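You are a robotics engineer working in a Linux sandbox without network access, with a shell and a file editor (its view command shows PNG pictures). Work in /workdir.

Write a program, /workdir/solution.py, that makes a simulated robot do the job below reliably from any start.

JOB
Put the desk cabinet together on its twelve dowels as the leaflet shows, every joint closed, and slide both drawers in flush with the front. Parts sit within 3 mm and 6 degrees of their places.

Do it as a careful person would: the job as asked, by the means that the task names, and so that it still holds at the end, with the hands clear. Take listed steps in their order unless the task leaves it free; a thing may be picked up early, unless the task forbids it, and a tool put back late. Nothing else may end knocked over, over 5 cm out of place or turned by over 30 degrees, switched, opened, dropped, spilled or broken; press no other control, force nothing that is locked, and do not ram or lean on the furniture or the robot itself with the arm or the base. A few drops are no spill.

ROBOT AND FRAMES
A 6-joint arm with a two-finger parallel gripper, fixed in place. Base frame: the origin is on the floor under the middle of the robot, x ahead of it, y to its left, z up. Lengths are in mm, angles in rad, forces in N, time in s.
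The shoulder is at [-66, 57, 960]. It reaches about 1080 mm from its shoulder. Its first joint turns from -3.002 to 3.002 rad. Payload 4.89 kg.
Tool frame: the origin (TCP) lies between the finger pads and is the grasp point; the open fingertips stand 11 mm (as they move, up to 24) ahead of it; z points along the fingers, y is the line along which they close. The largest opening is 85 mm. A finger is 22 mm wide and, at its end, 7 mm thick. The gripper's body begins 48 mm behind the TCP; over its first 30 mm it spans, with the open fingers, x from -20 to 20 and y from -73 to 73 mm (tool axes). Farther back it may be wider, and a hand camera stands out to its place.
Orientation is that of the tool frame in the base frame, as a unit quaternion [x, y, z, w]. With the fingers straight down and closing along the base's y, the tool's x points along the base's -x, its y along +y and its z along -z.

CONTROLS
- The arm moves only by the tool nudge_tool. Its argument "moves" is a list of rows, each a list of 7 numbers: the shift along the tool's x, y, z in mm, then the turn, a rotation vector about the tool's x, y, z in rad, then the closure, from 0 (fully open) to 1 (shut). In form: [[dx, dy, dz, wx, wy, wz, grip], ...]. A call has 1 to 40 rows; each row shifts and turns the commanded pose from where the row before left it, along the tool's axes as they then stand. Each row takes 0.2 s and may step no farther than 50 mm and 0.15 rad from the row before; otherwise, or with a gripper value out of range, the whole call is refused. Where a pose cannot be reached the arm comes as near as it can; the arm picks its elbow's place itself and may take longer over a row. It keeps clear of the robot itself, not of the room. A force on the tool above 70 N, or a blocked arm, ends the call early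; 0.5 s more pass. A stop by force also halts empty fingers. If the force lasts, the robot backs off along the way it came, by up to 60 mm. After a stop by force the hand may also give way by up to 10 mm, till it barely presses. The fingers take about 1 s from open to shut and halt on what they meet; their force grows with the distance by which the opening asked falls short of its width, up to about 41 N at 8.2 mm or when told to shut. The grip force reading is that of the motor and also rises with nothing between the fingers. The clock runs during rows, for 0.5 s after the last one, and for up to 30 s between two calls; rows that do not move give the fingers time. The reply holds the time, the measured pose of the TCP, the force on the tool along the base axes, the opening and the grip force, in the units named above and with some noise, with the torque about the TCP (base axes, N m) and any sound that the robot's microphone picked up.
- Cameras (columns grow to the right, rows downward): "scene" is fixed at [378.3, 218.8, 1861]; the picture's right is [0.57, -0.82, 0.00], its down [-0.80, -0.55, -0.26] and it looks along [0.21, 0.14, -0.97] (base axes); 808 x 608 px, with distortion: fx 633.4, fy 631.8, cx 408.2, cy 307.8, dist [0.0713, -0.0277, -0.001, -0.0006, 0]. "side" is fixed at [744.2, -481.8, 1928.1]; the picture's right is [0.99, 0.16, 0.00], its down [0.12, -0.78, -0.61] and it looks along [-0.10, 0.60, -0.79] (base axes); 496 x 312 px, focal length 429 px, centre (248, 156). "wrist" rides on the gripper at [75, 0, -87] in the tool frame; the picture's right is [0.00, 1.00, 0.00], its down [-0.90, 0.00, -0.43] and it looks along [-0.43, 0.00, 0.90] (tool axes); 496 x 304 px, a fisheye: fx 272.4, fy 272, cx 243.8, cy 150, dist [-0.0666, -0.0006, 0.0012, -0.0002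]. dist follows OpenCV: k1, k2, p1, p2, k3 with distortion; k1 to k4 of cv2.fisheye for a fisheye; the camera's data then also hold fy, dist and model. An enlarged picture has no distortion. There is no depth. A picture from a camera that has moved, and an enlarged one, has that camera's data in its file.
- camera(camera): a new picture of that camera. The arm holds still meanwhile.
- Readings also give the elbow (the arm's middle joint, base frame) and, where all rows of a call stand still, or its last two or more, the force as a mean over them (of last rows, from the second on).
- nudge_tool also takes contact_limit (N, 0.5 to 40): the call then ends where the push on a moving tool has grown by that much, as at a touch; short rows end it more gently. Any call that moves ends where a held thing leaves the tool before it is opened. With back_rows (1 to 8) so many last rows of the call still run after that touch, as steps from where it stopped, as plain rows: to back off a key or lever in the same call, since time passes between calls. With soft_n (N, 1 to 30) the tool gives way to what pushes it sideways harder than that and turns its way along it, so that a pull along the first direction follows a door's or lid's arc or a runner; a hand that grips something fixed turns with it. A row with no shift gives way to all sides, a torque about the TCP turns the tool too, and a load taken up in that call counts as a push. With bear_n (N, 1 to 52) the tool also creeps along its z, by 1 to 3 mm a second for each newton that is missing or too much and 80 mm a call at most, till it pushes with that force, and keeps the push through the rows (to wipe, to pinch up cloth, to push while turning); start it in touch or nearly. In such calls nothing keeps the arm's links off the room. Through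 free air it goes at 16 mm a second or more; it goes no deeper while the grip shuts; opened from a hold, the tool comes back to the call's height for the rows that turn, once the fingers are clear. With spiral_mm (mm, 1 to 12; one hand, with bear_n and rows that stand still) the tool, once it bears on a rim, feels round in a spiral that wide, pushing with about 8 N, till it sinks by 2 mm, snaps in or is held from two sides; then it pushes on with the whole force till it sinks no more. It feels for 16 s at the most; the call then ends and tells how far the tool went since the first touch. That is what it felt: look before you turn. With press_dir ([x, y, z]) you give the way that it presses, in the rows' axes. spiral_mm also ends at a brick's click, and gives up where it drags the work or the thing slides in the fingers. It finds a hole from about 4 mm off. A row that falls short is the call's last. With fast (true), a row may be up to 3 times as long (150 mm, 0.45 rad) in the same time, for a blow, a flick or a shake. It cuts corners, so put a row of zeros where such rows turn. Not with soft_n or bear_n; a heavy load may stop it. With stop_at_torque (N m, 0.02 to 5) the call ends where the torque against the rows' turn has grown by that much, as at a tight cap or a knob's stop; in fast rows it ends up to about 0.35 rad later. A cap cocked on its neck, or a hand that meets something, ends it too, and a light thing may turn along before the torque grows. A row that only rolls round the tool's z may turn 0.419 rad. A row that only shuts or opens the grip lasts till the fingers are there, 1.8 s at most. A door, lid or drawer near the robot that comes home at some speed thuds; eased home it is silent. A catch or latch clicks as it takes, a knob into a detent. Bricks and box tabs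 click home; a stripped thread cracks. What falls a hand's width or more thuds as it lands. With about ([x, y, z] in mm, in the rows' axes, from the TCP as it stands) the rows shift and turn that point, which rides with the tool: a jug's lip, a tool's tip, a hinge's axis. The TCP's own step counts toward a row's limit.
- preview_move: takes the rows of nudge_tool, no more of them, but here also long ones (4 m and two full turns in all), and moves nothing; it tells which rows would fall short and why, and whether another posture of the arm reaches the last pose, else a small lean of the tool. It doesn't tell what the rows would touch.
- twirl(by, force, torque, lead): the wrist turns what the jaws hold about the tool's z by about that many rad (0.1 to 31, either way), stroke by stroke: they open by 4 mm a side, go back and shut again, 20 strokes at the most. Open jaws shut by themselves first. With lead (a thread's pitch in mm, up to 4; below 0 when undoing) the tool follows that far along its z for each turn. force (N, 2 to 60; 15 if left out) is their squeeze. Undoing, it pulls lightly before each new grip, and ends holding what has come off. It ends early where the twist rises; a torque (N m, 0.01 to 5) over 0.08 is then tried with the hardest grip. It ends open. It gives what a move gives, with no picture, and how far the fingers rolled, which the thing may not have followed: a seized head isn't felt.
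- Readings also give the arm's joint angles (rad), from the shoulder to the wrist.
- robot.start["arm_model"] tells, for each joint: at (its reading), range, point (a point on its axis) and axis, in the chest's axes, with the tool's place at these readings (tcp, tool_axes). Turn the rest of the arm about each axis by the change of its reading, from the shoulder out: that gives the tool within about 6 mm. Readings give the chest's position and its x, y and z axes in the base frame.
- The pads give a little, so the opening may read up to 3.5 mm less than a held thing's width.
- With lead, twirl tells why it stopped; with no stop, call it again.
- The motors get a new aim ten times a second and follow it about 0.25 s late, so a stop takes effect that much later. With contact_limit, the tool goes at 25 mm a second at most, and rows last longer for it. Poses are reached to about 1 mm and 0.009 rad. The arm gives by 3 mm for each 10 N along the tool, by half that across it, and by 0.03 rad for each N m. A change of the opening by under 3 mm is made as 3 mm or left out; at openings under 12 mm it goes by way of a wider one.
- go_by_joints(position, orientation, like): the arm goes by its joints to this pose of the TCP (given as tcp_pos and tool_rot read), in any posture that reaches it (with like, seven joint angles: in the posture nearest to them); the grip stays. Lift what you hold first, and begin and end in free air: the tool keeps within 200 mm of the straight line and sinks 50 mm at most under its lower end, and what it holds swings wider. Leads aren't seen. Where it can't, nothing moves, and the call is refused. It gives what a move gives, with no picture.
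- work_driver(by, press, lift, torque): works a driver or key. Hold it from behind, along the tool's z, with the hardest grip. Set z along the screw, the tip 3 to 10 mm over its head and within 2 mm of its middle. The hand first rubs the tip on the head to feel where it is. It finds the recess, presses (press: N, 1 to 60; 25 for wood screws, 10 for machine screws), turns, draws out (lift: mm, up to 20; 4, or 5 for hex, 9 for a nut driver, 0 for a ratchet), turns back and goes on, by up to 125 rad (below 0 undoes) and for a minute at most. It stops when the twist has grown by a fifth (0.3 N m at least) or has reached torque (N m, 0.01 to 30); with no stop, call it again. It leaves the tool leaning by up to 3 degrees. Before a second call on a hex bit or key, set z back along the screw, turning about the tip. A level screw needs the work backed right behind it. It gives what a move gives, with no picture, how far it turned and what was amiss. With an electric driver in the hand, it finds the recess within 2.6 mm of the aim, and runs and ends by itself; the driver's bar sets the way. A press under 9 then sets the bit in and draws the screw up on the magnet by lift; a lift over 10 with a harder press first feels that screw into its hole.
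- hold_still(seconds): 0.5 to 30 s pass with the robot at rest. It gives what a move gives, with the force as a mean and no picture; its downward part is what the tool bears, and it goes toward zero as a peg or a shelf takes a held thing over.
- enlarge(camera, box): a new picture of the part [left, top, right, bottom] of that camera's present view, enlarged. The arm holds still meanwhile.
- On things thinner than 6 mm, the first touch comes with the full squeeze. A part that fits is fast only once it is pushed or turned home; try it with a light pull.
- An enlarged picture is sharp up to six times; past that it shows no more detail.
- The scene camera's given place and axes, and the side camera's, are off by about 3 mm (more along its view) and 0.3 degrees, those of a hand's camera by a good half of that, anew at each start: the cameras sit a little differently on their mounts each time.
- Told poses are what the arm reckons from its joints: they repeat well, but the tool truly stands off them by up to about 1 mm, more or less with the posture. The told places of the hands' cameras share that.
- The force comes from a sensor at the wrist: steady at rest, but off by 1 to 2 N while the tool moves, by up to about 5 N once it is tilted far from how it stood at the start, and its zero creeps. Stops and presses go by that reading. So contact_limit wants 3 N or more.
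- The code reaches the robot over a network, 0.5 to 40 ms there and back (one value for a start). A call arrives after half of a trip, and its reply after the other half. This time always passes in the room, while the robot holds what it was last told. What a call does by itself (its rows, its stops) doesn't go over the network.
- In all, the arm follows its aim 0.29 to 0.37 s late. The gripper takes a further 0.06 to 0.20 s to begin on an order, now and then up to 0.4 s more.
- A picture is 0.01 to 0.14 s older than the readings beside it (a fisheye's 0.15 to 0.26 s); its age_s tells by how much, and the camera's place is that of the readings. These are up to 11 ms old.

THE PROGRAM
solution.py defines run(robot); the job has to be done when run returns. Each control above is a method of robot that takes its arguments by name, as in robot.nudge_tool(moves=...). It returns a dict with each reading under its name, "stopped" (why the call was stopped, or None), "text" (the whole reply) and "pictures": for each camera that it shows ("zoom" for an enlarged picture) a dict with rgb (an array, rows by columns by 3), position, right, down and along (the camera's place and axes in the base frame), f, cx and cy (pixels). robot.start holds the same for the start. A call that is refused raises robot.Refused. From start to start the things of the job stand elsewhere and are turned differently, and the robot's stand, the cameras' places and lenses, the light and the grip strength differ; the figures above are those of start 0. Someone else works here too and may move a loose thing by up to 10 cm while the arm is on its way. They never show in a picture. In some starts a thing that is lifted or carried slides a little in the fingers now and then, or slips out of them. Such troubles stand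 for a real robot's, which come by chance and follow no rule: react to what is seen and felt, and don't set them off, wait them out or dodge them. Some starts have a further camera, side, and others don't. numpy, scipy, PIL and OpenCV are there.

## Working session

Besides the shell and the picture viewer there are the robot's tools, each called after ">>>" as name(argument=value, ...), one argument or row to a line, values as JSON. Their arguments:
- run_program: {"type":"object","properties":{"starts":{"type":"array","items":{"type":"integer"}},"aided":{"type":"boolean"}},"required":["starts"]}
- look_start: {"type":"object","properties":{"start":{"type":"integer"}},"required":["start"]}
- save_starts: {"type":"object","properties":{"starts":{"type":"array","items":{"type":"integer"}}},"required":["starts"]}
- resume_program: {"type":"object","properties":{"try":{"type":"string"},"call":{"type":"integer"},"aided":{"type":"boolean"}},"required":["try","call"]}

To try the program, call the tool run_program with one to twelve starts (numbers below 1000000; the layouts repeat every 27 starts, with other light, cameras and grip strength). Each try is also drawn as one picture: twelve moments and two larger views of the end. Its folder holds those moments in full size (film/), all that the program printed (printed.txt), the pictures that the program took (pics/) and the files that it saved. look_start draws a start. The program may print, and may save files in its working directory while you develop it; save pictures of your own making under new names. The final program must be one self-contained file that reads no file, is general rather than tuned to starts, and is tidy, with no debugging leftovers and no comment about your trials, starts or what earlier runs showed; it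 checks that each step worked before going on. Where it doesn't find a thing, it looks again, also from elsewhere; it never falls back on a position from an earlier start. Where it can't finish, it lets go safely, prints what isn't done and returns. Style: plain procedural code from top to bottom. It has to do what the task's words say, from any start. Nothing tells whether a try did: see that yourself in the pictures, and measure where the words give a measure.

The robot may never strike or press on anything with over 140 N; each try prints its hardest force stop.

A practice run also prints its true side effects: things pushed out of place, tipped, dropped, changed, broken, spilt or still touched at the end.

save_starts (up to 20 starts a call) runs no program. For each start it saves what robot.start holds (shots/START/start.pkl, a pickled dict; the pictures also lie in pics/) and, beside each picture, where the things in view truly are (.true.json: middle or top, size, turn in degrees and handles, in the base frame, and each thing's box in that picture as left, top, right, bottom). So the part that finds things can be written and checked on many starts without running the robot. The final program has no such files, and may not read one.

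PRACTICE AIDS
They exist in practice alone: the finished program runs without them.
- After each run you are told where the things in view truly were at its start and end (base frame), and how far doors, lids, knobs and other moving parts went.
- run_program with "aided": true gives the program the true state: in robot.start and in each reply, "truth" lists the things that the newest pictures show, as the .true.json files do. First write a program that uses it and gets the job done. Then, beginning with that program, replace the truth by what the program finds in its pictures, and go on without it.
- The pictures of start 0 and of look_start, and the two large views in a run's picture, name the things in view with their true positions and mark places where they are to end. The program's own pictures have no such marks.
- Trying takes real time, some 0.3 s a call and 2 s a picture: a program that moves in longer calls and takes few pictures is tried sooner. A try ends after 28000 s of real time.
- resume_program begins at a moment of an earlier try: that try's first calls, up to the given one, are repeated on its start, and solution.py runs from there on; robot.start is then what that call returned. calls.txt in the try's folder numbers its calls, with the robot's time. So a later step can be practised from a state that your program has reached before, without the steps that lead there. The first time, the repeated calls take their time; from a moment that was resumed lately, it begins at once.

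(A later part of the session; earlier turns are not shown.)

View /workdir/pics/a.png

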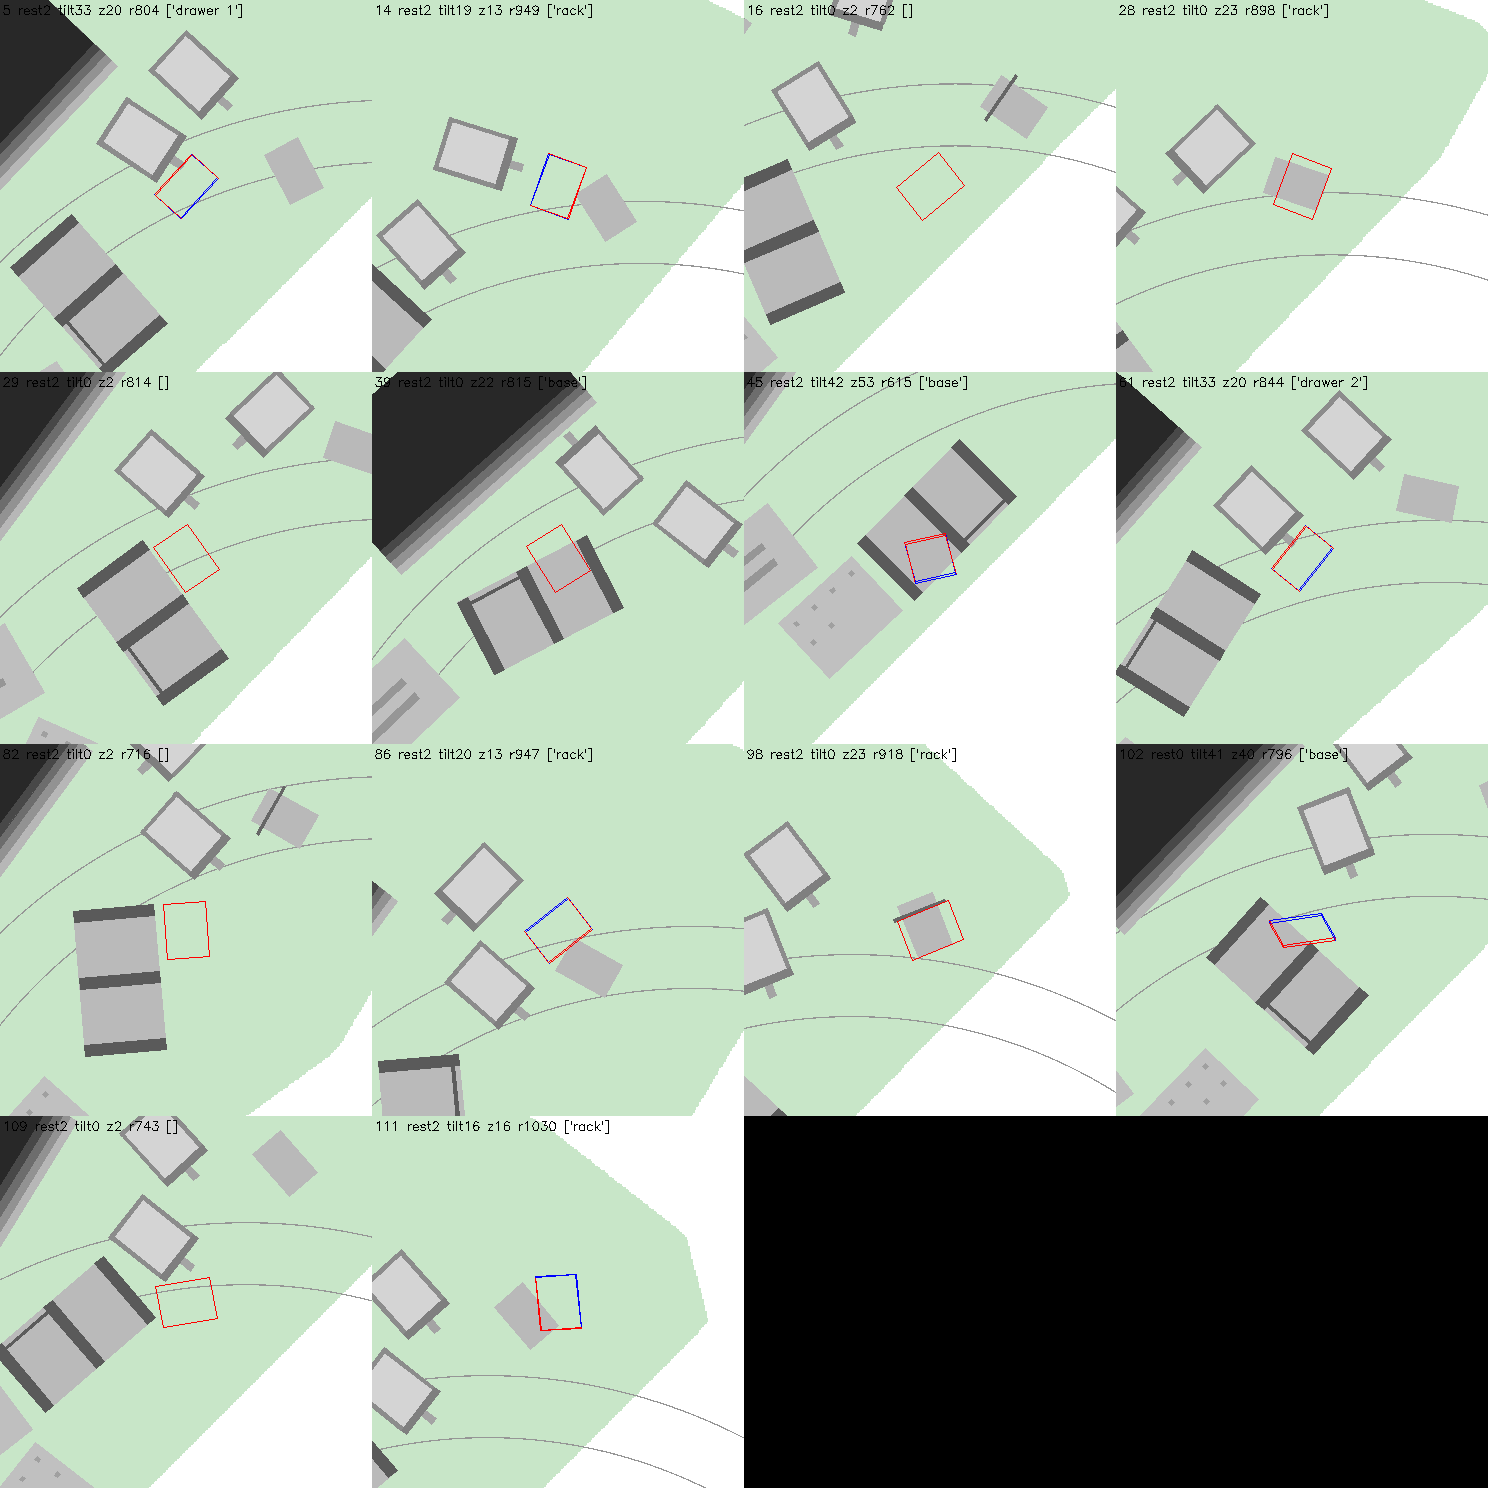

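```bash
cd /workdir; wc -l dev/*.py
```

```text
    88 dev/a_head.py
   385 dev/b_vision.py
     8 dev/build.py
   303 dev/c_motion.py
    30 dev/cases.py
    24 dev/col.py
   497 dev/d_world.py
    18 dev/devlib.py
    64 dev/dims.py
    19 dev/dims2.py
    19 dev/drawland.py
     1 dev/drop_cfg.py
   533 dev/e_task.py
     3 dev/ed.py
    35 dev/evalfit.py
   439 dev/f_run.py
    19 dev/geo.py
    12 dev/hand.py
    18 dev/ins.py
    18 dev/leaf.py
    37 dev/mkdrops.py
    20 dev/offdrop.py
    35 dev/offland.py
    61 dev/offplan.py
    27 dev/offshove.py
    29 dev/offtip.py
    48 dev/phys.py
    24 dev/plan_draw.py
     9 dev/res.py
    19 dev/sv.py
    38 dev/t1.py
     1 dev/t2.py
    29 dev/t3.py
    13 dev/t4.py
    12 dev/t5.py
    12 dev/t6.py
    57 dev/t_drop.py
    10 dev/t_slid.py
    49 dev/x1.py
    31 dev/x2.py
   105 dev/x3.py
    78 dev/x4.py
    29 dev/x5.py
   130 dev/z_dbg.py
  3436 total
```

```bash
cd /workdir; cat dev/a_head.py
```

```text
"""Puts the desk cabinet together in the leaflet's order and slides both drawers in.

Every part is found by fitting the edges of its shape to pictures: the scene camera tells roughly where it is,
the wrist camera tells exactly, also how it sits in the fingers. Lengths are in mm, poses are 4 x 4 matrices.
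"""
import functools
import itertools
import math

import cv2
import numpy as np
from scipy import ndimage, optimize
from scipy.spatial.transform import Rotation

# ---------------------------------------------------------------- the parts' shapes
# A shape's origin is the middle of its foot. The cabinet's x runs from left to right, its y from front to back.
# boxes have edges and a body, bulk only a body; rods are (end, end, radius), rings (middle, axis, radius).
# A ring that shows only as an outline also has the slopes of the two faces that meet in it, in degrees from its axis.
# holds are (place of the fingertips, closing axis, width, cost); pinches are the same for a thing that lies on its -y side,
# told by the pads' lowest corner. nudges are turns that the closing fingers can give a thing, flips those that leave it the same.
# rests are the ways in which a part can come to rest (shift, turn), from the proper one to the least handy.
# tips are turns that spill what has fallen into it.

X, Y, UP = (1, 0, 0), (0, 1, 0), (0, 0, 1)
BASE_TOP, UPRIGHT_HEIGHT, PANEL_HEIGHT, DOWEL_LENGTH, TOP_THICKNESS = 21.0, 60.0, 67.5, 32.0, 18.0
UPRIGHT_X, HOLE_Y, BAY_X, GROOVE_Y, FRONT_Y = (-108.0, 0.0, 108.0), (-40.0, 40.0), (-54.0, 54.0), 54.9, -65.0
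BASE_HOLE_DEPTH, UPRIGHT_HOLE_DEPTH, GROOVE_DEPTH, RACK_DEPTH = 13.0, 20.0, 8.6, 15.6
DRAWER_FRONT, DRAWER_BACK, KNOB_END = -57.5, 57.8, -79.5
QUARTER, STANDING = math.pi / 2, (0, 0, 0, 0, 0, 0)


def loop(points):
    return [(points[i - 1], points[i]) for i in range(len(points))]


def frame(x0, x1, y0, y1, z):
    return loop([(x0, y0, z), (x1, y0, z), (x1, y1, z), (x0, y1, z)])


BASE = dict(boxes=[((-117, -65, 3.5), (117, 65, BASE_TOP))],
            rings=[((x, y, BASE_TOP), UP, 5.1) for x in UPRIGHT_X for y in HOLE_Y],
            lines=frame(-99, -9, 52.7, 57.1, BASE_TOP) + frame(9, 99, 52.7, 57.1, BASE_TOP), period=2 * math.pi)
UPRIGHT = dict(boxes=[((-65, -9, 0), (65, 9, UPRIGHT_HEIGHT))],
               rings=[((x, 0, z), (0, 0, up), 5.2) for x in HOLE_Y for z, up in ((0, -1), (UPRIGHT_HEIGHT, 1))], pitch=3.0, period=math.pi,
               holds=[((x, 0, 35), Y, 18, abs(x) / 60) for x in (0, -22, 22, -44, 44)],
               pinches=[((x, -8.5, 30), UP, UPRIGHT_HEIGHT, 1 + abs(x + 5) / 50) for x in (10, -5, -20, -35)],
               nudges=[(a, 0, 0) for a in (-0.22, 0.22, -0.44, 0.44)], flips=[X, Y],
               rests=[STANDING, (-30, 0, 65, 0, QUARTER, 0), (0, 30, 9, QUARTER, 0, 0)])
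PANEL = dict(boxes=[((-44.3, -2.05, 0), (44.3, 2.05, PANEL_HEIGHT))], pitch=2.5, period=math.pi,
             holds=[((x, 0, z), Y, 4.1, abs(x) / 40 + (z - 45) / 30) for x in (0, -14, 14, -28, 28) for z in (45, 53)],
             pinches=[((x, -2.05, 33.75), UP, PANEL_HEIGHT, 1 + abs(x + 5) / 40) for x in (8, -5, -18, -30)], flips=[X, Y],
             rests=[STANDING, (-33.75, 0, 44.3, 0, QUARTER, 0), (0, 33.75, 2.05, QUARTER, 0, 0)])
PANEL_CORNERS = dict(lines=[((x, -1.4, z), (x, 1.4, z)) for x in (-44.3, 44.3) for z in (0, PANEL_HEIGHT)], pitch=0.35)
HELD_PANEL = dict(members=[(dict(PANEL, pitch=12.0), np.eye(4)), (PANEL_CORNERS, np.eye(4))])    # seen edge-on, its corners tell most
TOP = dict(boxes=[((-117, -65, 0), (117, 65, TOP_THICKNESS)), ((-69.5, 10.2, 18), (69.5, 21.8, 43.3)), ((-69.5, -21.8, 18), (69.5, -10.2, 43.3))],
           period=math.pi, holds=[((x, 0, z), Y, 43.6, (x / 18) ** 2 / 2 + (z - 22) / 30) for x in (0, -10, 10, -22, 22) for z in (22, 26, 30)],
           nudges=[(0, 0, a) for a in (-0.3, 0.3, -0.6, 0.6)], rests=[STANDING], tips=[(0, -0.9, 0), (0, 0.9, 0)])
DRAWER = dict(boxes=[((-44, DRAWER_FRONT, 0), (44, -45.6, 57.7))],
              bulk=[((-44.2, -45.6, 0), (-38.2, DRAWER_BACK, 49.4)), ((38.2, -45.6, 0), (44.2, DRAWER_BACK, 49.4)),
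                    ((-44.2, 51.8, 0), (44.2, DRAWER_BACK, 49.4)), ((-44.2, -45.6, 0), (44.2, DRAWER_BACK, 5)),
                    ((-6, -79, 23), (6, -57, 35))],
              lines=frame(-44.2, 44.2, -45.6, DRAWER_BACK, 49.4) + frame(-38.2, 38.2, -45.6, 51.8, 49.4)
              + frame(-44.2, 44.2, -45.6, DRAWER_BACK, 0) + [((x, DRAWER_BACK, 0), (x, DRAWER_BACK, 49.4)) for x in (-44.2, 44.2)],
              rods=[((0, -67, 28.9), (0, -77, 28.9), 8.95)],
              rings=[((0, -77.3, 28.9), (0, -1, 0), 8.95, 0, 45), ((0, -66.5, 28.9), (0, 1, 0), 8.95, 0, 45)], pitch=3.0, period=2 * math.pi,
              holds=[((0, -51.5, z), Y, 12, (z - 44) / 20) for z in (44, 47)] + [((0, 54.8, 30), Y, 6, 0.8)]
              + [((x, y, z), X, 6, abs(y + 9) / 40 + (z - 23) / 20) for x in (-41.2, 41.2) for y in (-24, -9, 2, 12, 24) for z in (29, 39)],
              rests=[STANDING, (-25, 0, 44.2, 0, QUARTER, 0), (25, 0, 44.2, 0, -QUARTER, 0), (0, -25, DRAWER_BACK, -QUARTER, 0, 0)],
              tips=[(0, -2.05, 0), (0, 2.05, 0), (-2.05, 0, 0), (2.05, 0, 0)])
KNOB = dict(DRAWER, holds=[((0, y, 20), X, 18, 0) for y in (-76, -80)])
DOWEL = dict(bulk=[((-3.4, -3.4, 1), (3.4, 3.4, 31))], rods=[((0, 0, 1.6), (0, 0, 30.4), 5.0)],
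             rings=[((0, 0, 16 + up * z), (0, 0, up), *ring) for z, *ring in ((16, 3.4), (16, 3.4, 45, 90), (14.4, 5.0, 0, 45)) for up in (-1, 1)],
             period=math.pi,
             holds=[((0, 0, z), (math.cos(k * math.pi / 8), math.sin(k * math.pi / 8), 0), 10, (z - 17) / 20) for k in range(8) for z in (17, 21)],
             pinches=[((0, -5, z), X, 10, 1 + (z - 22) / 20) for z in (22, 24.5, 27, 29)] + [((x, -5, 16), UP, 32, 2) for x in (-3, 3)], flips=[Y],
             rests=[STANDING, (0, 16, 5, QUARTER, 0, 0)])
HELD_DOWEL = dict(DOWEL, rings=DOWEL["rings"][2:])    # between the fingers, only its outline shows
HOLDER = dict(boxes=[((-80, -60, 0), (80, 60, 17.5))], period=math.pi)
HOLDER_SEATS = [(x, y, 6.0) for y in (-40, 0, 40) for x in (-60, -20, 20, 60)]
RACK = dict(boxes=[((-30, -45, 0), (30, 45, 21.8))], lines=[((-30, y, 21.8), (30, y, 21.8)) for y in (-27.6, -22.4, 22.4, 27.6)],
            pitch=3.0, period=math.pi,
            holds=[((0, y, 11), X, 60, 0) for y in (-39, 39)] + [((0, 0, 5), X, 60, 0)], rests=[STANDING])
RACK_SEATS, RACK_PLAY = [(0, -25, 6.2), (0, 25, 6.2)], 0.1
LEAFLET = dict(lines=loop([(-211, 130, 230), (-211, 0, 4), (211, 0, 4), (211, 130, 230)])[1:],
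               bulk=[((-210, 1 + 13 * k, 0), (210, 250, 23 * (k + 1))) for k in range(12)], pitch=8.0, period=2 * math.pi)

EDGE_CONTRAST = 0.02
DESK_HEIGHT = 740.0    # the usual height; it only seeds the first fit, the desk itself is measured
```

```bash
cd /workdir; cat dev/e_task.py | sed -n 1,290p
```

```text
# ---------------------------------------------------------------- choosing a grip
# A grip has the tool's pose in the thing's frame as the fingers close (take) and from then on (hold).

STANDOFF = 55.0
LEAST_ROOM = 2.5
LIFT = shift(z=25)


def tools_round(point, axis, width, pinch):
    """The tool poses that close along the axis with the fingertips, or for a pinch the pads' lowest corner, at the point."""
    down = np.array([0, -1.0, 0] if pinch else [0, 0, -1.0])
    for y in (np.array(axis, float), -np.array(axis, float)):
        for angle in (np.arange(-6, 7) if pinch else np.arange(36)) * math.pi / 18:
            z = math.cos(angle) * down + math.sin(angle) * np.cross(y, down)
            x = np.cross(y, z)
            yield pose(point - z * fingertip(width) - 11 * pinch * np.sign(round(x @ down, 6)) * x, R=np.stack([x, y, z], 1))


def grips_of(shape, nudged=False):
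    key = (id(shape), nudged)
    if key not in S["grips"]:
        S["grips"][key] = found = []
        for pinch in (False, True)[:2 - nudged]:
            for point, axis, width, cost in shape.get("pinches" if pinch else "holds", []):
                if nudged:
                    changes = [(about(point, turn), 4 * np.linalg.norm(turn)) for turn in shape.get("nudges", [])]
                else:
                    changes = [(np.eye(4), 0)] + [(flip, 0.3) for flip in flips_of(shape)]
                found += [dict(hold=hold, take=change @ hold, width=width, open=82 if nudged else min(width + 17, 84),
                               nudged=nudged, pinch=pinch, cost=cost + extra)
                          for hold in tools_round(point, axis, width, pinch) for change, extra in changes]
    return S["grips"][key]


def strain(tools):
    """How awkward these tool poses are: a lean costs most, a camera on the side away from the robot a little."""
    lean = np.arccos(np.clip(-tools[..., 2, 2], -1, 1))
    cost = 3 * lean ** 2 + 0.15 * (1 + dot(tools[..., :3, 0], outward(tools[..., :3, 3])))
    return np.where((lean < 1.1) & reachable(tools, 4), cost, np.inf)


def room(shape, T, grip, way, taking, others):
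    """How much room the hand has to take a thing from T or to leave it there; way moves it from there into free air."""
    tool = T @ grip["take" if taking else "hold"]
    path = [tool, tool @ shift(z=-STANDOFF / 2), tool @ shift(z=-STANDOFF)]
    if not reachable(np.array([tool, path[-1], way @ tool]), 4).all():
        return -1.0
    own = solids(shape, T)
    tests = [(tool, grip["width"] + 8, [] if taking and grip["nudged"] else own)]
    tests += [(P, grip["open"], own) for P in path] + [(way @ tool, grip["width"], [])]
    brush = LEAST_ROOM + 0.5 if grip["pinch"] and abs(T[2, 1]) > 0.9 else 0.0    # a pinch may brush what the thing lies on
    least = 1e3
    for P, opening, itself in tests:
        least = min(least, hand_gap(raised(P, brush), opening, others))
        if least >= LEAST_ROOM:
            least = min(least, 2 * hand_gap(P, opening, itself))
        if least < LEAST_ROOM:
            break
    return least


def round_about(thing):
    return bodies([thing]) + desk_body()


def take_costs(thing, grips):
    """What it costs to take the thing with each grip. After trouble, chance mixes them, so that another grip gets its turn."""
    mix = np.random.default_rng(S["troubles"]).random(len(grips)) * min(1.0, 0.4 * max(0, S["troubles"] - 1))
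    lying = "pinches" in thing["shape"] and abs(known(thing)[2, 1]) > 0.85 and thing is not held()
    costs = np.array([np.inf if lying and not grip["pinch"] else grip["cost"] for grip in grips])
    return costs + strain(known(thing) @ np.array([grip["take"] for grip in grips])) + mix


def plan(thing, goals, way, grips=None):
    """The best grip with which the thing can be taken from where it is to one of the goals, or None."""
    grips = grips or grips_of(thing["shape"])
    shape, T, others = whole(thing), known(thing), round_about(thing)
    costs = take_costs(thing, grips)
    grips, costs = list(itertools.compress(grips, costs < np.inf)), costs[costs < np.inf]
    if not grips:
        return None
    costs = costs[:, None] + 1.5 * strain(np.array(goals)[None] @ np.array([grip["hold"] for grip in grips])[:, None])
    best, lowest, rooms, left = None, np.inf, {}, 400
    for i, j in zip(*np.unravel_index(np.argsort(costs, axis=None), costs.shape)):
        if costs[i, j] >= lowest or left < 0:
            break
        if i not in rooms:
            rooms[i] = 7.0 if thing is held() else room(shape, T, grips[i], LIFT, True, others)
        if rooms[i] >= LEAST_ROOM:
            least = min(rooms[i], room(shape, goals[j], grips[i], way, False, others))
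            left -= 30 if best else 1
            if least >= LEAST_ROOM and costs[i, j] + 0.12 * max(0, 7 - least) < lowest:
                best, lowest = dict(grips[i], room=least), costs[i, j] + 0.12 * max(0, 7 - least)
    return best


def grips_for(thing, rest, nudged):
    """The best few grips that have room where the thing is, and with which it can be turned to this rest."""
    if thing is held():
        return [dict(thing["grip"], hold=inv(thing["seat"]), take=inv(thing["seat"]))]
    grips = [grip for grip in grips_of(thing["shape"], nudged) if (rest @ grip["hold"])[2, 2] < -0.46]
    if not grips:
        return []
    costs = take_costs(thing, grips) + np.array([3 * math.acos(-min(1.0, max(-1.0, (rest @ grip["hold"])[2, 2]))) ** 2 for grip in grips])
    shape, others = whole(thing), round_about(thing)
    fitting = (grips[k] for k in np.argsort(costs) if costs[k] < np.inf and room(shape, known(thing), grips[k], LIFT, True, others) >= LEAST_ROOM)
    return list(itertools.islice(fitting, 20))


# ---------------------------------------------------------------- choosing a place to set a thing down

def drawer_lane(bays=BAY_X):
    """The room in front of the cabinet that a drawer needs on its way in."""
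    return dict(boxes=[((x - 48, -222, BASE_TOP + 2), (x + 48, FRONT_Y, 100)) for x in bays])


def free_spots(thing, rest, taken=(), rim=15):
    """Poses on the desk in which the thing, resting in this way, has room round it, the nearest first."""
    now = known(thing)
    clearance = clearance_map(bodies([thing]) + solids(drawer_lane(), known(named("base"))) + list(taken), rim)
    box = corners(solids(whole(thing), rest))
    footprint = surface([(box.min(0) * [1, 1, 0], box.max(0) * [1, 1, 0] + UP)], 20)[::2]
    places = np.array([(x, y, S["desk"]) for x in range(200, 1000, 20) for y in range(-500, 900, 20)])
    places = places[(distance(places) > 480) & (distance(places) < 880)]
    spots = []
    for turn in np.arange(-5, 7) * math.pi / 6:
        yaw = yaw_of(now @ inv(rest)) + turn
        least = read_off(S["chart"], clearance, places[:, None] + at(pose(yaw=yaw), footprint)).min(1)
        costs = np.linalg.norm(places - now[:3, 3], axis=1) + 30 * abs(turn) + 4 * np.maximum(0, 60 - least)
        spots += [(cost, p, yaw) for cost, p in zip(costs[least > 15], places[least > 15])]
    spots.sort(key=lambda spot: spot[0])
    return [pose(p, yaw) @ rest for _, p, yaw in spots[:10] + spots[10:1200:17]]


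def stations(thing, rest):
    """Where the thing can be left in this rest, as (host, pose). A panel stands only in the rack."""
    if thing["shape"] is PANEL and abs(rest[2, 1]) < 0.5:
        rack = named("rack")
        slots = [p for p in RACK_SEATS if all(guest is thing or abs(guest["seat"][1, 3] - p[1]) > 10 for guest in guests(rack))]
        return [(rack, known(rack) @ pose(p) @ turn @ rest) for p in slots for turn in HALF_TURNS]
    return [(None, T) for T in free_spots(thing, rest)]


def plan_move(thing, rests, will_do):
    """A grip, a host and a pose for leaving the thing in one of the rests, such that will_do() holds with it there; or None."""
    now = dict(thing)
    for nudged, rest in itertools.product((False, True), rests):
        grips = grips_for(thing, rest, nudged)
        for host, T in stations(thing, rest) if grips else []:
            grip = plan(thing, [T], LIFT, grips)
            thing.update(host=None, T=T)
            fine = grip and will_do()
            thing.update(now)
            if fine:
                return grip, host, T
    return None


# ---------------------------------------------------------------- taking and leaving things

HALF_TURNS = [np.eye(4), pose(yaw=math.pi)]


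def pick(thing, grip, lift=25):
    """Looks at the thing from close by and takes it. Gives False if it lies so differently that the grip will not do."""
    dbg("pick", thing["name"], "lean %.0f" % math.degrees(math.pi - tilt_of(known(thing) @ grip["take"])), "room %.1f" % grip["room"], grip["hold"][:3, 3], "nudged" * grip["nudged"], "pinch" * grip["pinch"]) #dbg
    S["grip"] = grip["open"]
    travel(known(thing) @ grip["take"] @ shift(z=-STANDOFF))
    view = look(named(thing["host"]) if thing["host"] else thing)
    if thing["host"] and not look_in_seat(thing, view, [0.5, 0.5, 0.2, 0.004, 0.004, 0.004] if thing["shape"] is DOWEL else PLAY, None):
        raise lose(thing, "is not in the " + thing["host"])
    tool = pose_of(thing) @ grip["take"]
    if np.linalg.norm((tool @ shift(z=-STANDOFF) - S["aim"])[:3, 3]) > 12:
        return False
    if room(whole(thing), pose_of(thing), grip, shift(z=lift), True, round_about(thing)) < 1:
        return False
    move([tool @ shift(z=-STANDOFF + 10), tool @ shift(z=-30)], 25)
    if touch(tool, 5, 5) and np.linalg.norm((S["tool"] - tool)[:3, 3]) > 3:
        raise lose(thing, "could not be reached, the fingers met something")
    set_grip(SHUT, 1)
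    dbg("  gripped", S["opening"], S["force"]) #dbg
    if not max(0.6 * grip["width"], grip["width"] - 4) < S["opening"] < grip["width"] + (12 if grip["nudged"] else 2.5):
        why = "was not gripped, the fingers closed to %.1f mm" % S["opening"]
        set_grip(grip["open"])
        raise lose(thing, why)
    off = inv(tool) @ S["tool"]
    thing.update(T=pose_of(thing), host="hand", seat=inv(grip["hold"] @ step([off[0, 3], 0, off[2, 3], 0, turn_of(off)[1], 0])), grip=grip)
    thing["stands on"] = None
    if lift:
        move([raised(tool, lift)], 9)
    return True


def tool_for(T):
    """The tool pose that puts the held thing at T."""
    return T @ inv(held()["seat"])


def let_go(host, T):
    """Opens the fingers and backs off; the thing that they held stays at the pose T in that host, or on the desk."""
    thing = held()
    set_grip(thing["grip"]["open"], 1)
    thing.update(host=host and host["name"], T=T, seat=T)
    move([S["aim"] @ shift(z=-32)], 16)


def best_goal(goals, way):
    """Which of the goals suits the held thing as it sits in the fingers, or None."""
    thing = held()
    grip = dict(thing["grip"], hold=inv(thing["seat"]))
    costs = strain(np.array(goals) @ grip["hold"])
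    return next((k for k in np.argsort(costs) if costs[k] < np.inf and room(whole(thing), goals[k], grip, way, False, round_about(thing)) > 0), None)


def set_down(T):
    travel(tool_for(LIFT @ T))
    look_in_hand()
    move([tool_for(raised(T, 14))], 20)
    touch(tool_for(raised(T, -8)), 3.5, 2)
    let_go(None, T)


def lower_in(T, depth, force):
    """Lowers the held thing by that depth into its place at T, feeling for the way in. Gives what it still lacks."""
    tool = tool_for(T)

    def lack():
        return S["tool"][2, 3] - tool[2, 3]

    for tries_left in (2, 1, 0):
        touch(raised(tool, -1.5), 5, 2.5)
        dbg("  lowered", round(lack(), 1), S["tool"][:2, 3] - tool[:2, 3]) #dbg
        if depth - 3 < lack() < depth + 2.5:
            press(min(force, 12), tool[2, 3], 3)
        if not depth - 3 < lack() < depth + 2.5 or not tries_left:
            break
        move([S["aim"]], rest=3, bear_n=10, spiral_mm=3, press_dir=[float(v) for v in -S["aim"][2, :3]])
        tool = pose(np.r_[S["tool"][:2, 3], tool[2, 3]], R=tool[:3, :3])
        S["aim"] = raised(tool, lack())
    if 1 < lack() < depth - 3:
        press(force, tool[2, 3], 5)
    return lack()


def square_up(goals, way):
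    """Stands the held panel on the desk between the loose fingers and grips it anew, as suits the goals best.

    It then sits square in the fingers, and only its place along its length is left to be seen."""
    panel, now = held(), dict(held())
    grips = [grip for grip in grips_of(PANEL) if np.allclose(grip["take"], grip["hold"]) and grip["hold"][1, 1] * panel["seat"][1, 1] > 0.5]
    for T in free_spots(panel, np.eye(4)):
        panel.update(host=None, T=T)
        grip = plan(panel, goals, way, grips)
        panel.update(now)
        if grip and best_goal([T], shift(z=45)) is not None:
            break
    else:
        raise Trouble("the %s finds no place to stand" % panel["name"])
    dbg("square up at", T[:3, 3], "lean %.0f" % math.degrees(math.pi - tilt_of(grip["hold"])), grip["hold"][:3, 3]) #dbg
    travel(tool_for(raised(T, 45)), 0)
    if not touch(tool_for(raised(T, -16)), 3, 3):
        raise Trouble("the %s did not meet the desk" % panel["name"])
    dbg("  stands at", round(pose_of(panel)[2, 3] - T[2, 3], 1)) #dbg
    set_grip(14, 2)
    move([T @ grip["hold"]], 12, rest=1)
    panel.update(T=T, grip=grip, seat=inv(grip["hold"]))
    set_grip(SHUT, 2)
    view = wrist_view(extent(panel, 20))
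    seen, score, _ = fit([view], HELD_PANEL, T, [2, 0.6, 0.2, 0.008, 0.002, 0.008], (20, 0, 0, 0, 0, 0), bodies([panel]))
    dbg("  stood anew", (inv(T) @ seen)[:3, 3], 1000 * turn_of(inv(T) @ seen), round(score, 2)) #dbg
    dbg_fit("anew", view, [(HELD_PANEL, seen)], bodies([panel])) #dbg
    if score > 0.45:
        panel["seat"] = inv(view["tool"]) @ seen
    move([raised(S["aim"], 25)], 9)


def put_in(host, way_in, turns, depth, force, beside=(), aside=0):
    """Puts the held thing into its host and lets go. Tells whether it went in.

    way_in() gives the thing's poses in the host from free air to its seat; the last leg goes down, by depth into a hole or groove.
    The host and the parts beside the seat are looked at first, from aside if the thing hides them.
    A panel that has moved in the fingers, or is held off its middle and would swing at a touch, is squared up first."""
    thing = held()

    def best_path():
        paths = [[known(host) @ seat @ turn for seat in way_in()] for turn in turns]
        k = best_goal([path[-1] for path in paths], paths[0][0] @ inv(paths[0][-1]))
        return None if k is None else paths[k]
```

```bash
cd /workdir; cat dev/e_task.py | sed -n 290,540p
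```

```text
        return None if k is None else paths[k]

    sure = not (edge_on(thing) and host["shape"] is BASE and abs(at(inv(thing["seat"]), (0, 0, 12))[0]) > 6)
    for least in (0.8, 0.75, 0.65, 0.5):
        if not sure:
            path = [known(host) @ seat for seat in way_in()]
            square_up([path[-1] @ turn for turn in turns], path[0] @ inv(path[-1]))
        path = best_path()
        if path is None:
            return False
        hover = tool_for(path[0])
        if aside:
            sides = [raised(hover, 45) @ shift(30, y, 0) for y in (-aside, aside)]
            hover = tool_at(within_reach(posture(min(sides, key=lambda T: distance(T[:3, 3])))))
        travel(hover)
        sure = look_in_hand(least)
        if not sure:
            continue
        view = look(host)
        if beside:
            look_at_parts(host, beside, view)
        path = best_path()
        if path is None or np.linalg.norm(turn_of(inv(hover) @ tool_for(path[0]))) > 0.3:
            continue
        tools = [tool_for(T) for T in path[:-1]]
        move([pose(np.r_[tools[0][:2, 3], max(hover[2, 3], tools[0][2, 3])], R=tools[0][:3, :3]), tools[0]], 25)
        passed = tools[:1] + list(itertools.takewhile(lambda T: not touch(T, 4 if T is tools[1] else 10, 5), tools[1:]))
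        if len(passed) == len(tools):
            lack = lower_in(path[-1], depth, force)
            if lack > 2:
                sure = look_in_hand()
                lack = pose_of(thing)[2, 3] - path[-1][2, 3]
            if sure and lack < min(depth - 4, 12):
                let_go(host, inv(host["T"]) @ raised(path[-1], max(0.0, lack)))
                return True
        dbg("  retreat", len(passed), len(tools)) #dbg
        for T in passed[::-1]:
            touch(T, 25, 5)
    return False


def straight_down(seat, depth):
    return [raised(seat, depth + 18), seat]


def move_thing(thing, will_do=None):
    """Leaves the thing where will_do() holds, or else in a handier rest or on the way to one. Tells whether there is a way to."""
    def to_handier_rest():
        return plan_move(thing, rests[:-1], lambda: True)

    rests = rests_of(thing["shape"])
    rests = rests if thing is held() else rests[:rest_of(thing) + 1]
    found = (will_do and plan_move(thing, rests, will_do)) or to_handier_rest()
    if not found and len(rests) > 1 and thing is not held():
        found = plan_move(thing, rests[-1:], to_handier_rest)
    found = found or plan_move(thing, rests[-1:], lambda: True)
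    if not found:
        return False
    grip, host, T = found
    dbg("move", thing["name"], "from", pose_of(thing)[:3, 3], "to", T[:3, 3], T[2, :3], host and host["name"]) #dbg
    thing.setdefault("home", pose_of(thing))
    if thing is held() or pick(thing, grip):
        if host is None:
            set_down(T)
        else:
            seat = inv(host["T"]) @ T
            if not put_in(host, lambda: straight_down(seat, RACK_DEPTH), [np.eye(4)], RACK_DEPTH, 8):
                raise Trouble("the %s did not go into the %s" % (thing["name"], host["name"]))
    return True


def within_grasp(thing):
    return any(grips_for(thing, rest, False) for rest in rests_of(thing["shape"]))


def clear_round(thing):
    """Moves a neighbour that keeps the hand from the thing. Tells whether there is one."""
    for other in sorted(neighbours(thing, "holds"), key=lambda other: np.linalg.norm((other["T"] - known(thing))[:2, 3]))[:3]:
        T, other["T"] = other["T"], None
        helps = within_grasp(thing)
        other["T"] = T
        if helps and move_thing(other, lambda: within_grasp(thing)):
            return True
    return False


def tray_under(thing):
    """The drawer or top into which the thing has fallen beyond the fingers' grasp, or may have, if it is seen nowhere. Else None."""
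    if thing["host"] or thing["shape"] is DRAWER or "holds" not in thing["shape"]:
        return None
    if thing["T"] is None:
        points, margin = thing["trail"], 0.6 * PATCH
    else:
        points, margin = middle_of(thing["shape"], thing["T"])[None], 0.0
    trays = []
    for tray in neighbours(thing, "tips") if points is not None else []:
        box = corners(solids(tray["shape"], np.eye(4), margin))[:, :2]
        inside = at(inv(tray["T"]), points)[:, :2]
        if ((inside > box.min(0)) & (inside < box.max(0))).all(1).any() and (tray["shape"] is DRAWER or not margin):
            trays.append(tray)
    return trays[S["troubles"] % len(trays)] if trays and (thing["T"] is None or not within_grasp(thing)) else None


def tip_out(thing, tray):
    """Tips the thing out of the tray, low over a free part of the desk, and puts the tray back."""
    def just_clear(T):
        return raised(T, S["desk"] + 14 - corners(solids(tray["shape"], T))[:, 2].min())

    def tipped_poses():
        lies = [raised(just_clear(step([0, 0, 0, *turn])), -S["desk"]) for turn in tray["shape"]["tips"]]
        spots = [[T for lie in lies for T in free_spots(tray, lie, solids(tray["shape"], tray["T"], 30), rim)] for rim in (60, 15)]
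        return [T for poses in spots for T in sorted(poses, key=lambda T: np.linalg.norm((T - tray["T"])[:2, 3]))]

    def tipping(T):
        back = unit(np.cross(T[:3, 2], UP)) * tilt_of(T)
        return [tool_for(just_clear(about(middle_of(tray["shape"], T), back * share) @ T)) for share in np.linspace(0.6, 0, 7)]

    trail = thing["trail"] if thing["T"] is None else tray["T"][None, :3, 3]
    if thing["T"] is not None:
        thing.update(host=tray["name"], seat=inv(tray["T"]) @ thing["T"])
    try:
        take(tray, tipped_poses(), LIFT)
    finally:
        thing.update(host=None, T=None, meant=None, trail=trail)
    tipped = next((T for T in tipped_poses() if best_goal([T], LIFT) is not None and reachable(np.array(tipping(T))).all()), None)
    if tipped is None:
        raise Trouble("the %s cannot be tipped" % tray["name"])
    dbg("tip out", tray["name"], "at", tipped[:3, 3], "lean %.0f" % math.degrees(math.pi - tilt_of(tool_for(tipped)))) #dbg
    thing["trail"] = np.concatenate([[np.r_[middle_of(tray["shape"], tipped)[:2], S["desk"]]], trail])
    travel(tool_at(within_reach(posture(raised(tipping(tipped)[0], 30)))))
    move(tipping(tipped), 15, rest=5)
    move([tool_at(within_reach(posture(raised(S["aim"], 70))))], 15, rest=5)
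    set_down(tray["T"])
    survey()


def fingers_at(point, yaw, lean):
    """The tool pose that puts the lowest corner of the shut fingers at the point."""
    return pointing_down(point, yaw, lean) @ shift(-11 if lean else 0, 0, -fingertip(0))


def shove_from(thing, way, far):
    """A tool pose from which the shut fingers can shove the thing that far along the way, or None."""
    own, others = solids(whole(thing), known(thing)), bodies([thing])
    box = corners(own)
    middle, low = middle_of(thing["shape"], known(thing)), box[:, 2].min()
    points = []
    for part in (corners([body]) for body in solids(thing["shape"], known(thing))):
        steady = thing["shape"] is DOWEL or part[:, 2].max() - low < 0.7 * np.ptp(box @ way)
        across = np.cross(way, part - middle)[:, 2]
        if steady and across.min() < 0 < across.max():
            points.append(np.r_[middle[:2], max(part[:, 2].max() - 8, low)] + way * ((part - middle) @ way).min())
    for lean, turn, point in itertools.product((0, 0.3, 0.6, 0.9), (0, 0.5, -0.5, 1, -1, QUARTER), points):
        tools = (fingers_at(point - back * way, bearing(point) + turn, lean) for back in range(10, 40, 4))
        tool = next((T for T in tools if reachable(T, 4) and hand_gap(T, 0, own) > 4), None)
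        if tool is not None and hand_gap(pose(14 * way) @ tool, 0, own) < 0:
            path = np.array([raised(tool, 40)] + [pose(k * way) @ raised(tool, 5) for k in np.linspace(0, far + 8, 5)])
            if reachable(path, 4).all() and all(hand_gap(T, 0, others + desk_body()) > LEAST_ROOM for T in path):
                return tool
    return None


def shove(thing):
    """Pushes or hooks a thing that no grip fits to where it is nearer or has more room. Tells whether there is a way to."""
    now, others = known(thing), bodies([thing])
    points = points_on(whole(thing), now, 8)
    clearance = clearance_map(others)

    def drawback(by):
        return max(0, distance(points.mean(0) + by) - 800) + 1.5 * max(0, 70 - read_off(S["chart"], clearance, points + by).min())

    axes = np.concatenate([now[:3, :3].T] + [known(named("base"))[:3, :2].T] * (thing["shape"] is DOWEL))
    ways = [sign * unit(axis * [1, 1, 0]) for axis in axes if abs(axis[2]) < 0.5 for sign in (-1, 1)]
    strokes = (35,) if thing["shape"] is RACK else (35, 70, 110, 150)
    for way, far in sorted(itertools.product(ways, strokes), key=lambda push: drawback(push[0] * push[1]) + 0.1 * push[1]):
        clear = all(gap(points + k * way + [0, 0, 2], others) > -1 for k in range(10, far + 10, 10))
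        tool = shove_from(thing, way, far) if clear and drawback(way * far) < drawback(0) - 8 else None
        if tool is not None:
            dbg("shove", thing["name"], way * far, "lean %.0f" % math.degrees(math.pi - tilt_of(tool))) #dbg
            thing.setdefault("home", now)
            S["grip"] = SHUT
            travel(raised(tool, 40))
            if touch(raised(tool, -2), 4, 3):
                move([raised(S["aim"], 1.5)])
            touch(pose((far + 8) * way) @ S["aim"], 10, 5)
            move([pose(-6 * way) @ S["aim"], pose(-6 * way) @ raised(S["aim"], 40)], 10)
            thing["T"] = pose(far * way) @ now
            lose(thing, "was shoved")
            survey()
            return True
    return False


def take(thing, goals, way):
    """Picks the thing up with a grip that suits one of the goals. One that lies badly or out of reach is moved first."""
    def will_do():
        return plan(thing, goals, way)

    rack, surveyed = named("rack"), False
    for _ in range(9):
        if thing is held() and best_goal(goals, way) is not None:
            return
        tray = tray_under(thing)
        grip = None if tray or thing is held() else will_do()
        if grip:
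            pick(thing, grip)
        elif tray:
            tip_out(thing, tray)
        elif not surveyed:
            survey()
            surveyed = True
        elif thing["shape"] is PANEL and thing is not held() and distance(known(rack)[:3, 3]) > 850:
            if not (move_thing(rack, lambda: distance(rack["T"][:3, 3]) < 800) or shove(rack)):
                break
        elif not (move_thing(thing, will_do) or thing is not held() and (clear_round(thing) or not thing["host"] and shove(thing))):
            break
    raise Trouble("no way was found to take the %s" % thing["name"])


def push_home(point, above, force):
    """Presses with shut fingers on what stands about that far above the point. Gives how far above the point it ends."""
    options = []
    for lean in (0, 0.1, 0.2, 0.3, 0.45):
        for yaw in [yaw_of(S["aim"]) + math.pi] * (lean == 0) + [bearing(point) + turn for turn in (0, -0.8, 0.8)]:
            tool = fingers_at(point, yaw, lean)
            if reachable(raised(tool, above + 20), 4):
                options.append(tool)
    tool = next((T for T in options if hand_gap(raised(T, above + 8), 0, bodies()) > 3), None)
    if tool is None:
        raise Trouble("the hand finds no room to press")
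    high = raised(tool, above + 12)
    if np.linalg.norm((high - S["aim"])[:3, 3]) < 45 and np.linalg.norm(turn_of(inv(high) @ S["aim"])) < 0.3:
        move([high], 20)
    else:
        travel(high, 0)
    if S["grip"] != SHUT:
        set_grip(SHUT)
    if touch(raised(tool, -4), 4, 2) and S["tool"][2, 3] > tool[2, 3] + 0.6:
        dbg("  touch", round(S["tool"][2, 3] - tool[2, 3], 2)) #dbg
        press(force, tool[2, 3] - 0.2)
    left = S["tool"][2, 3] - tool[2, 3]
    dbg("  pressed", round(left, 2)) #dbg
    move([raised(tool, max(left, 0) + 12)], 15)
    return left
```

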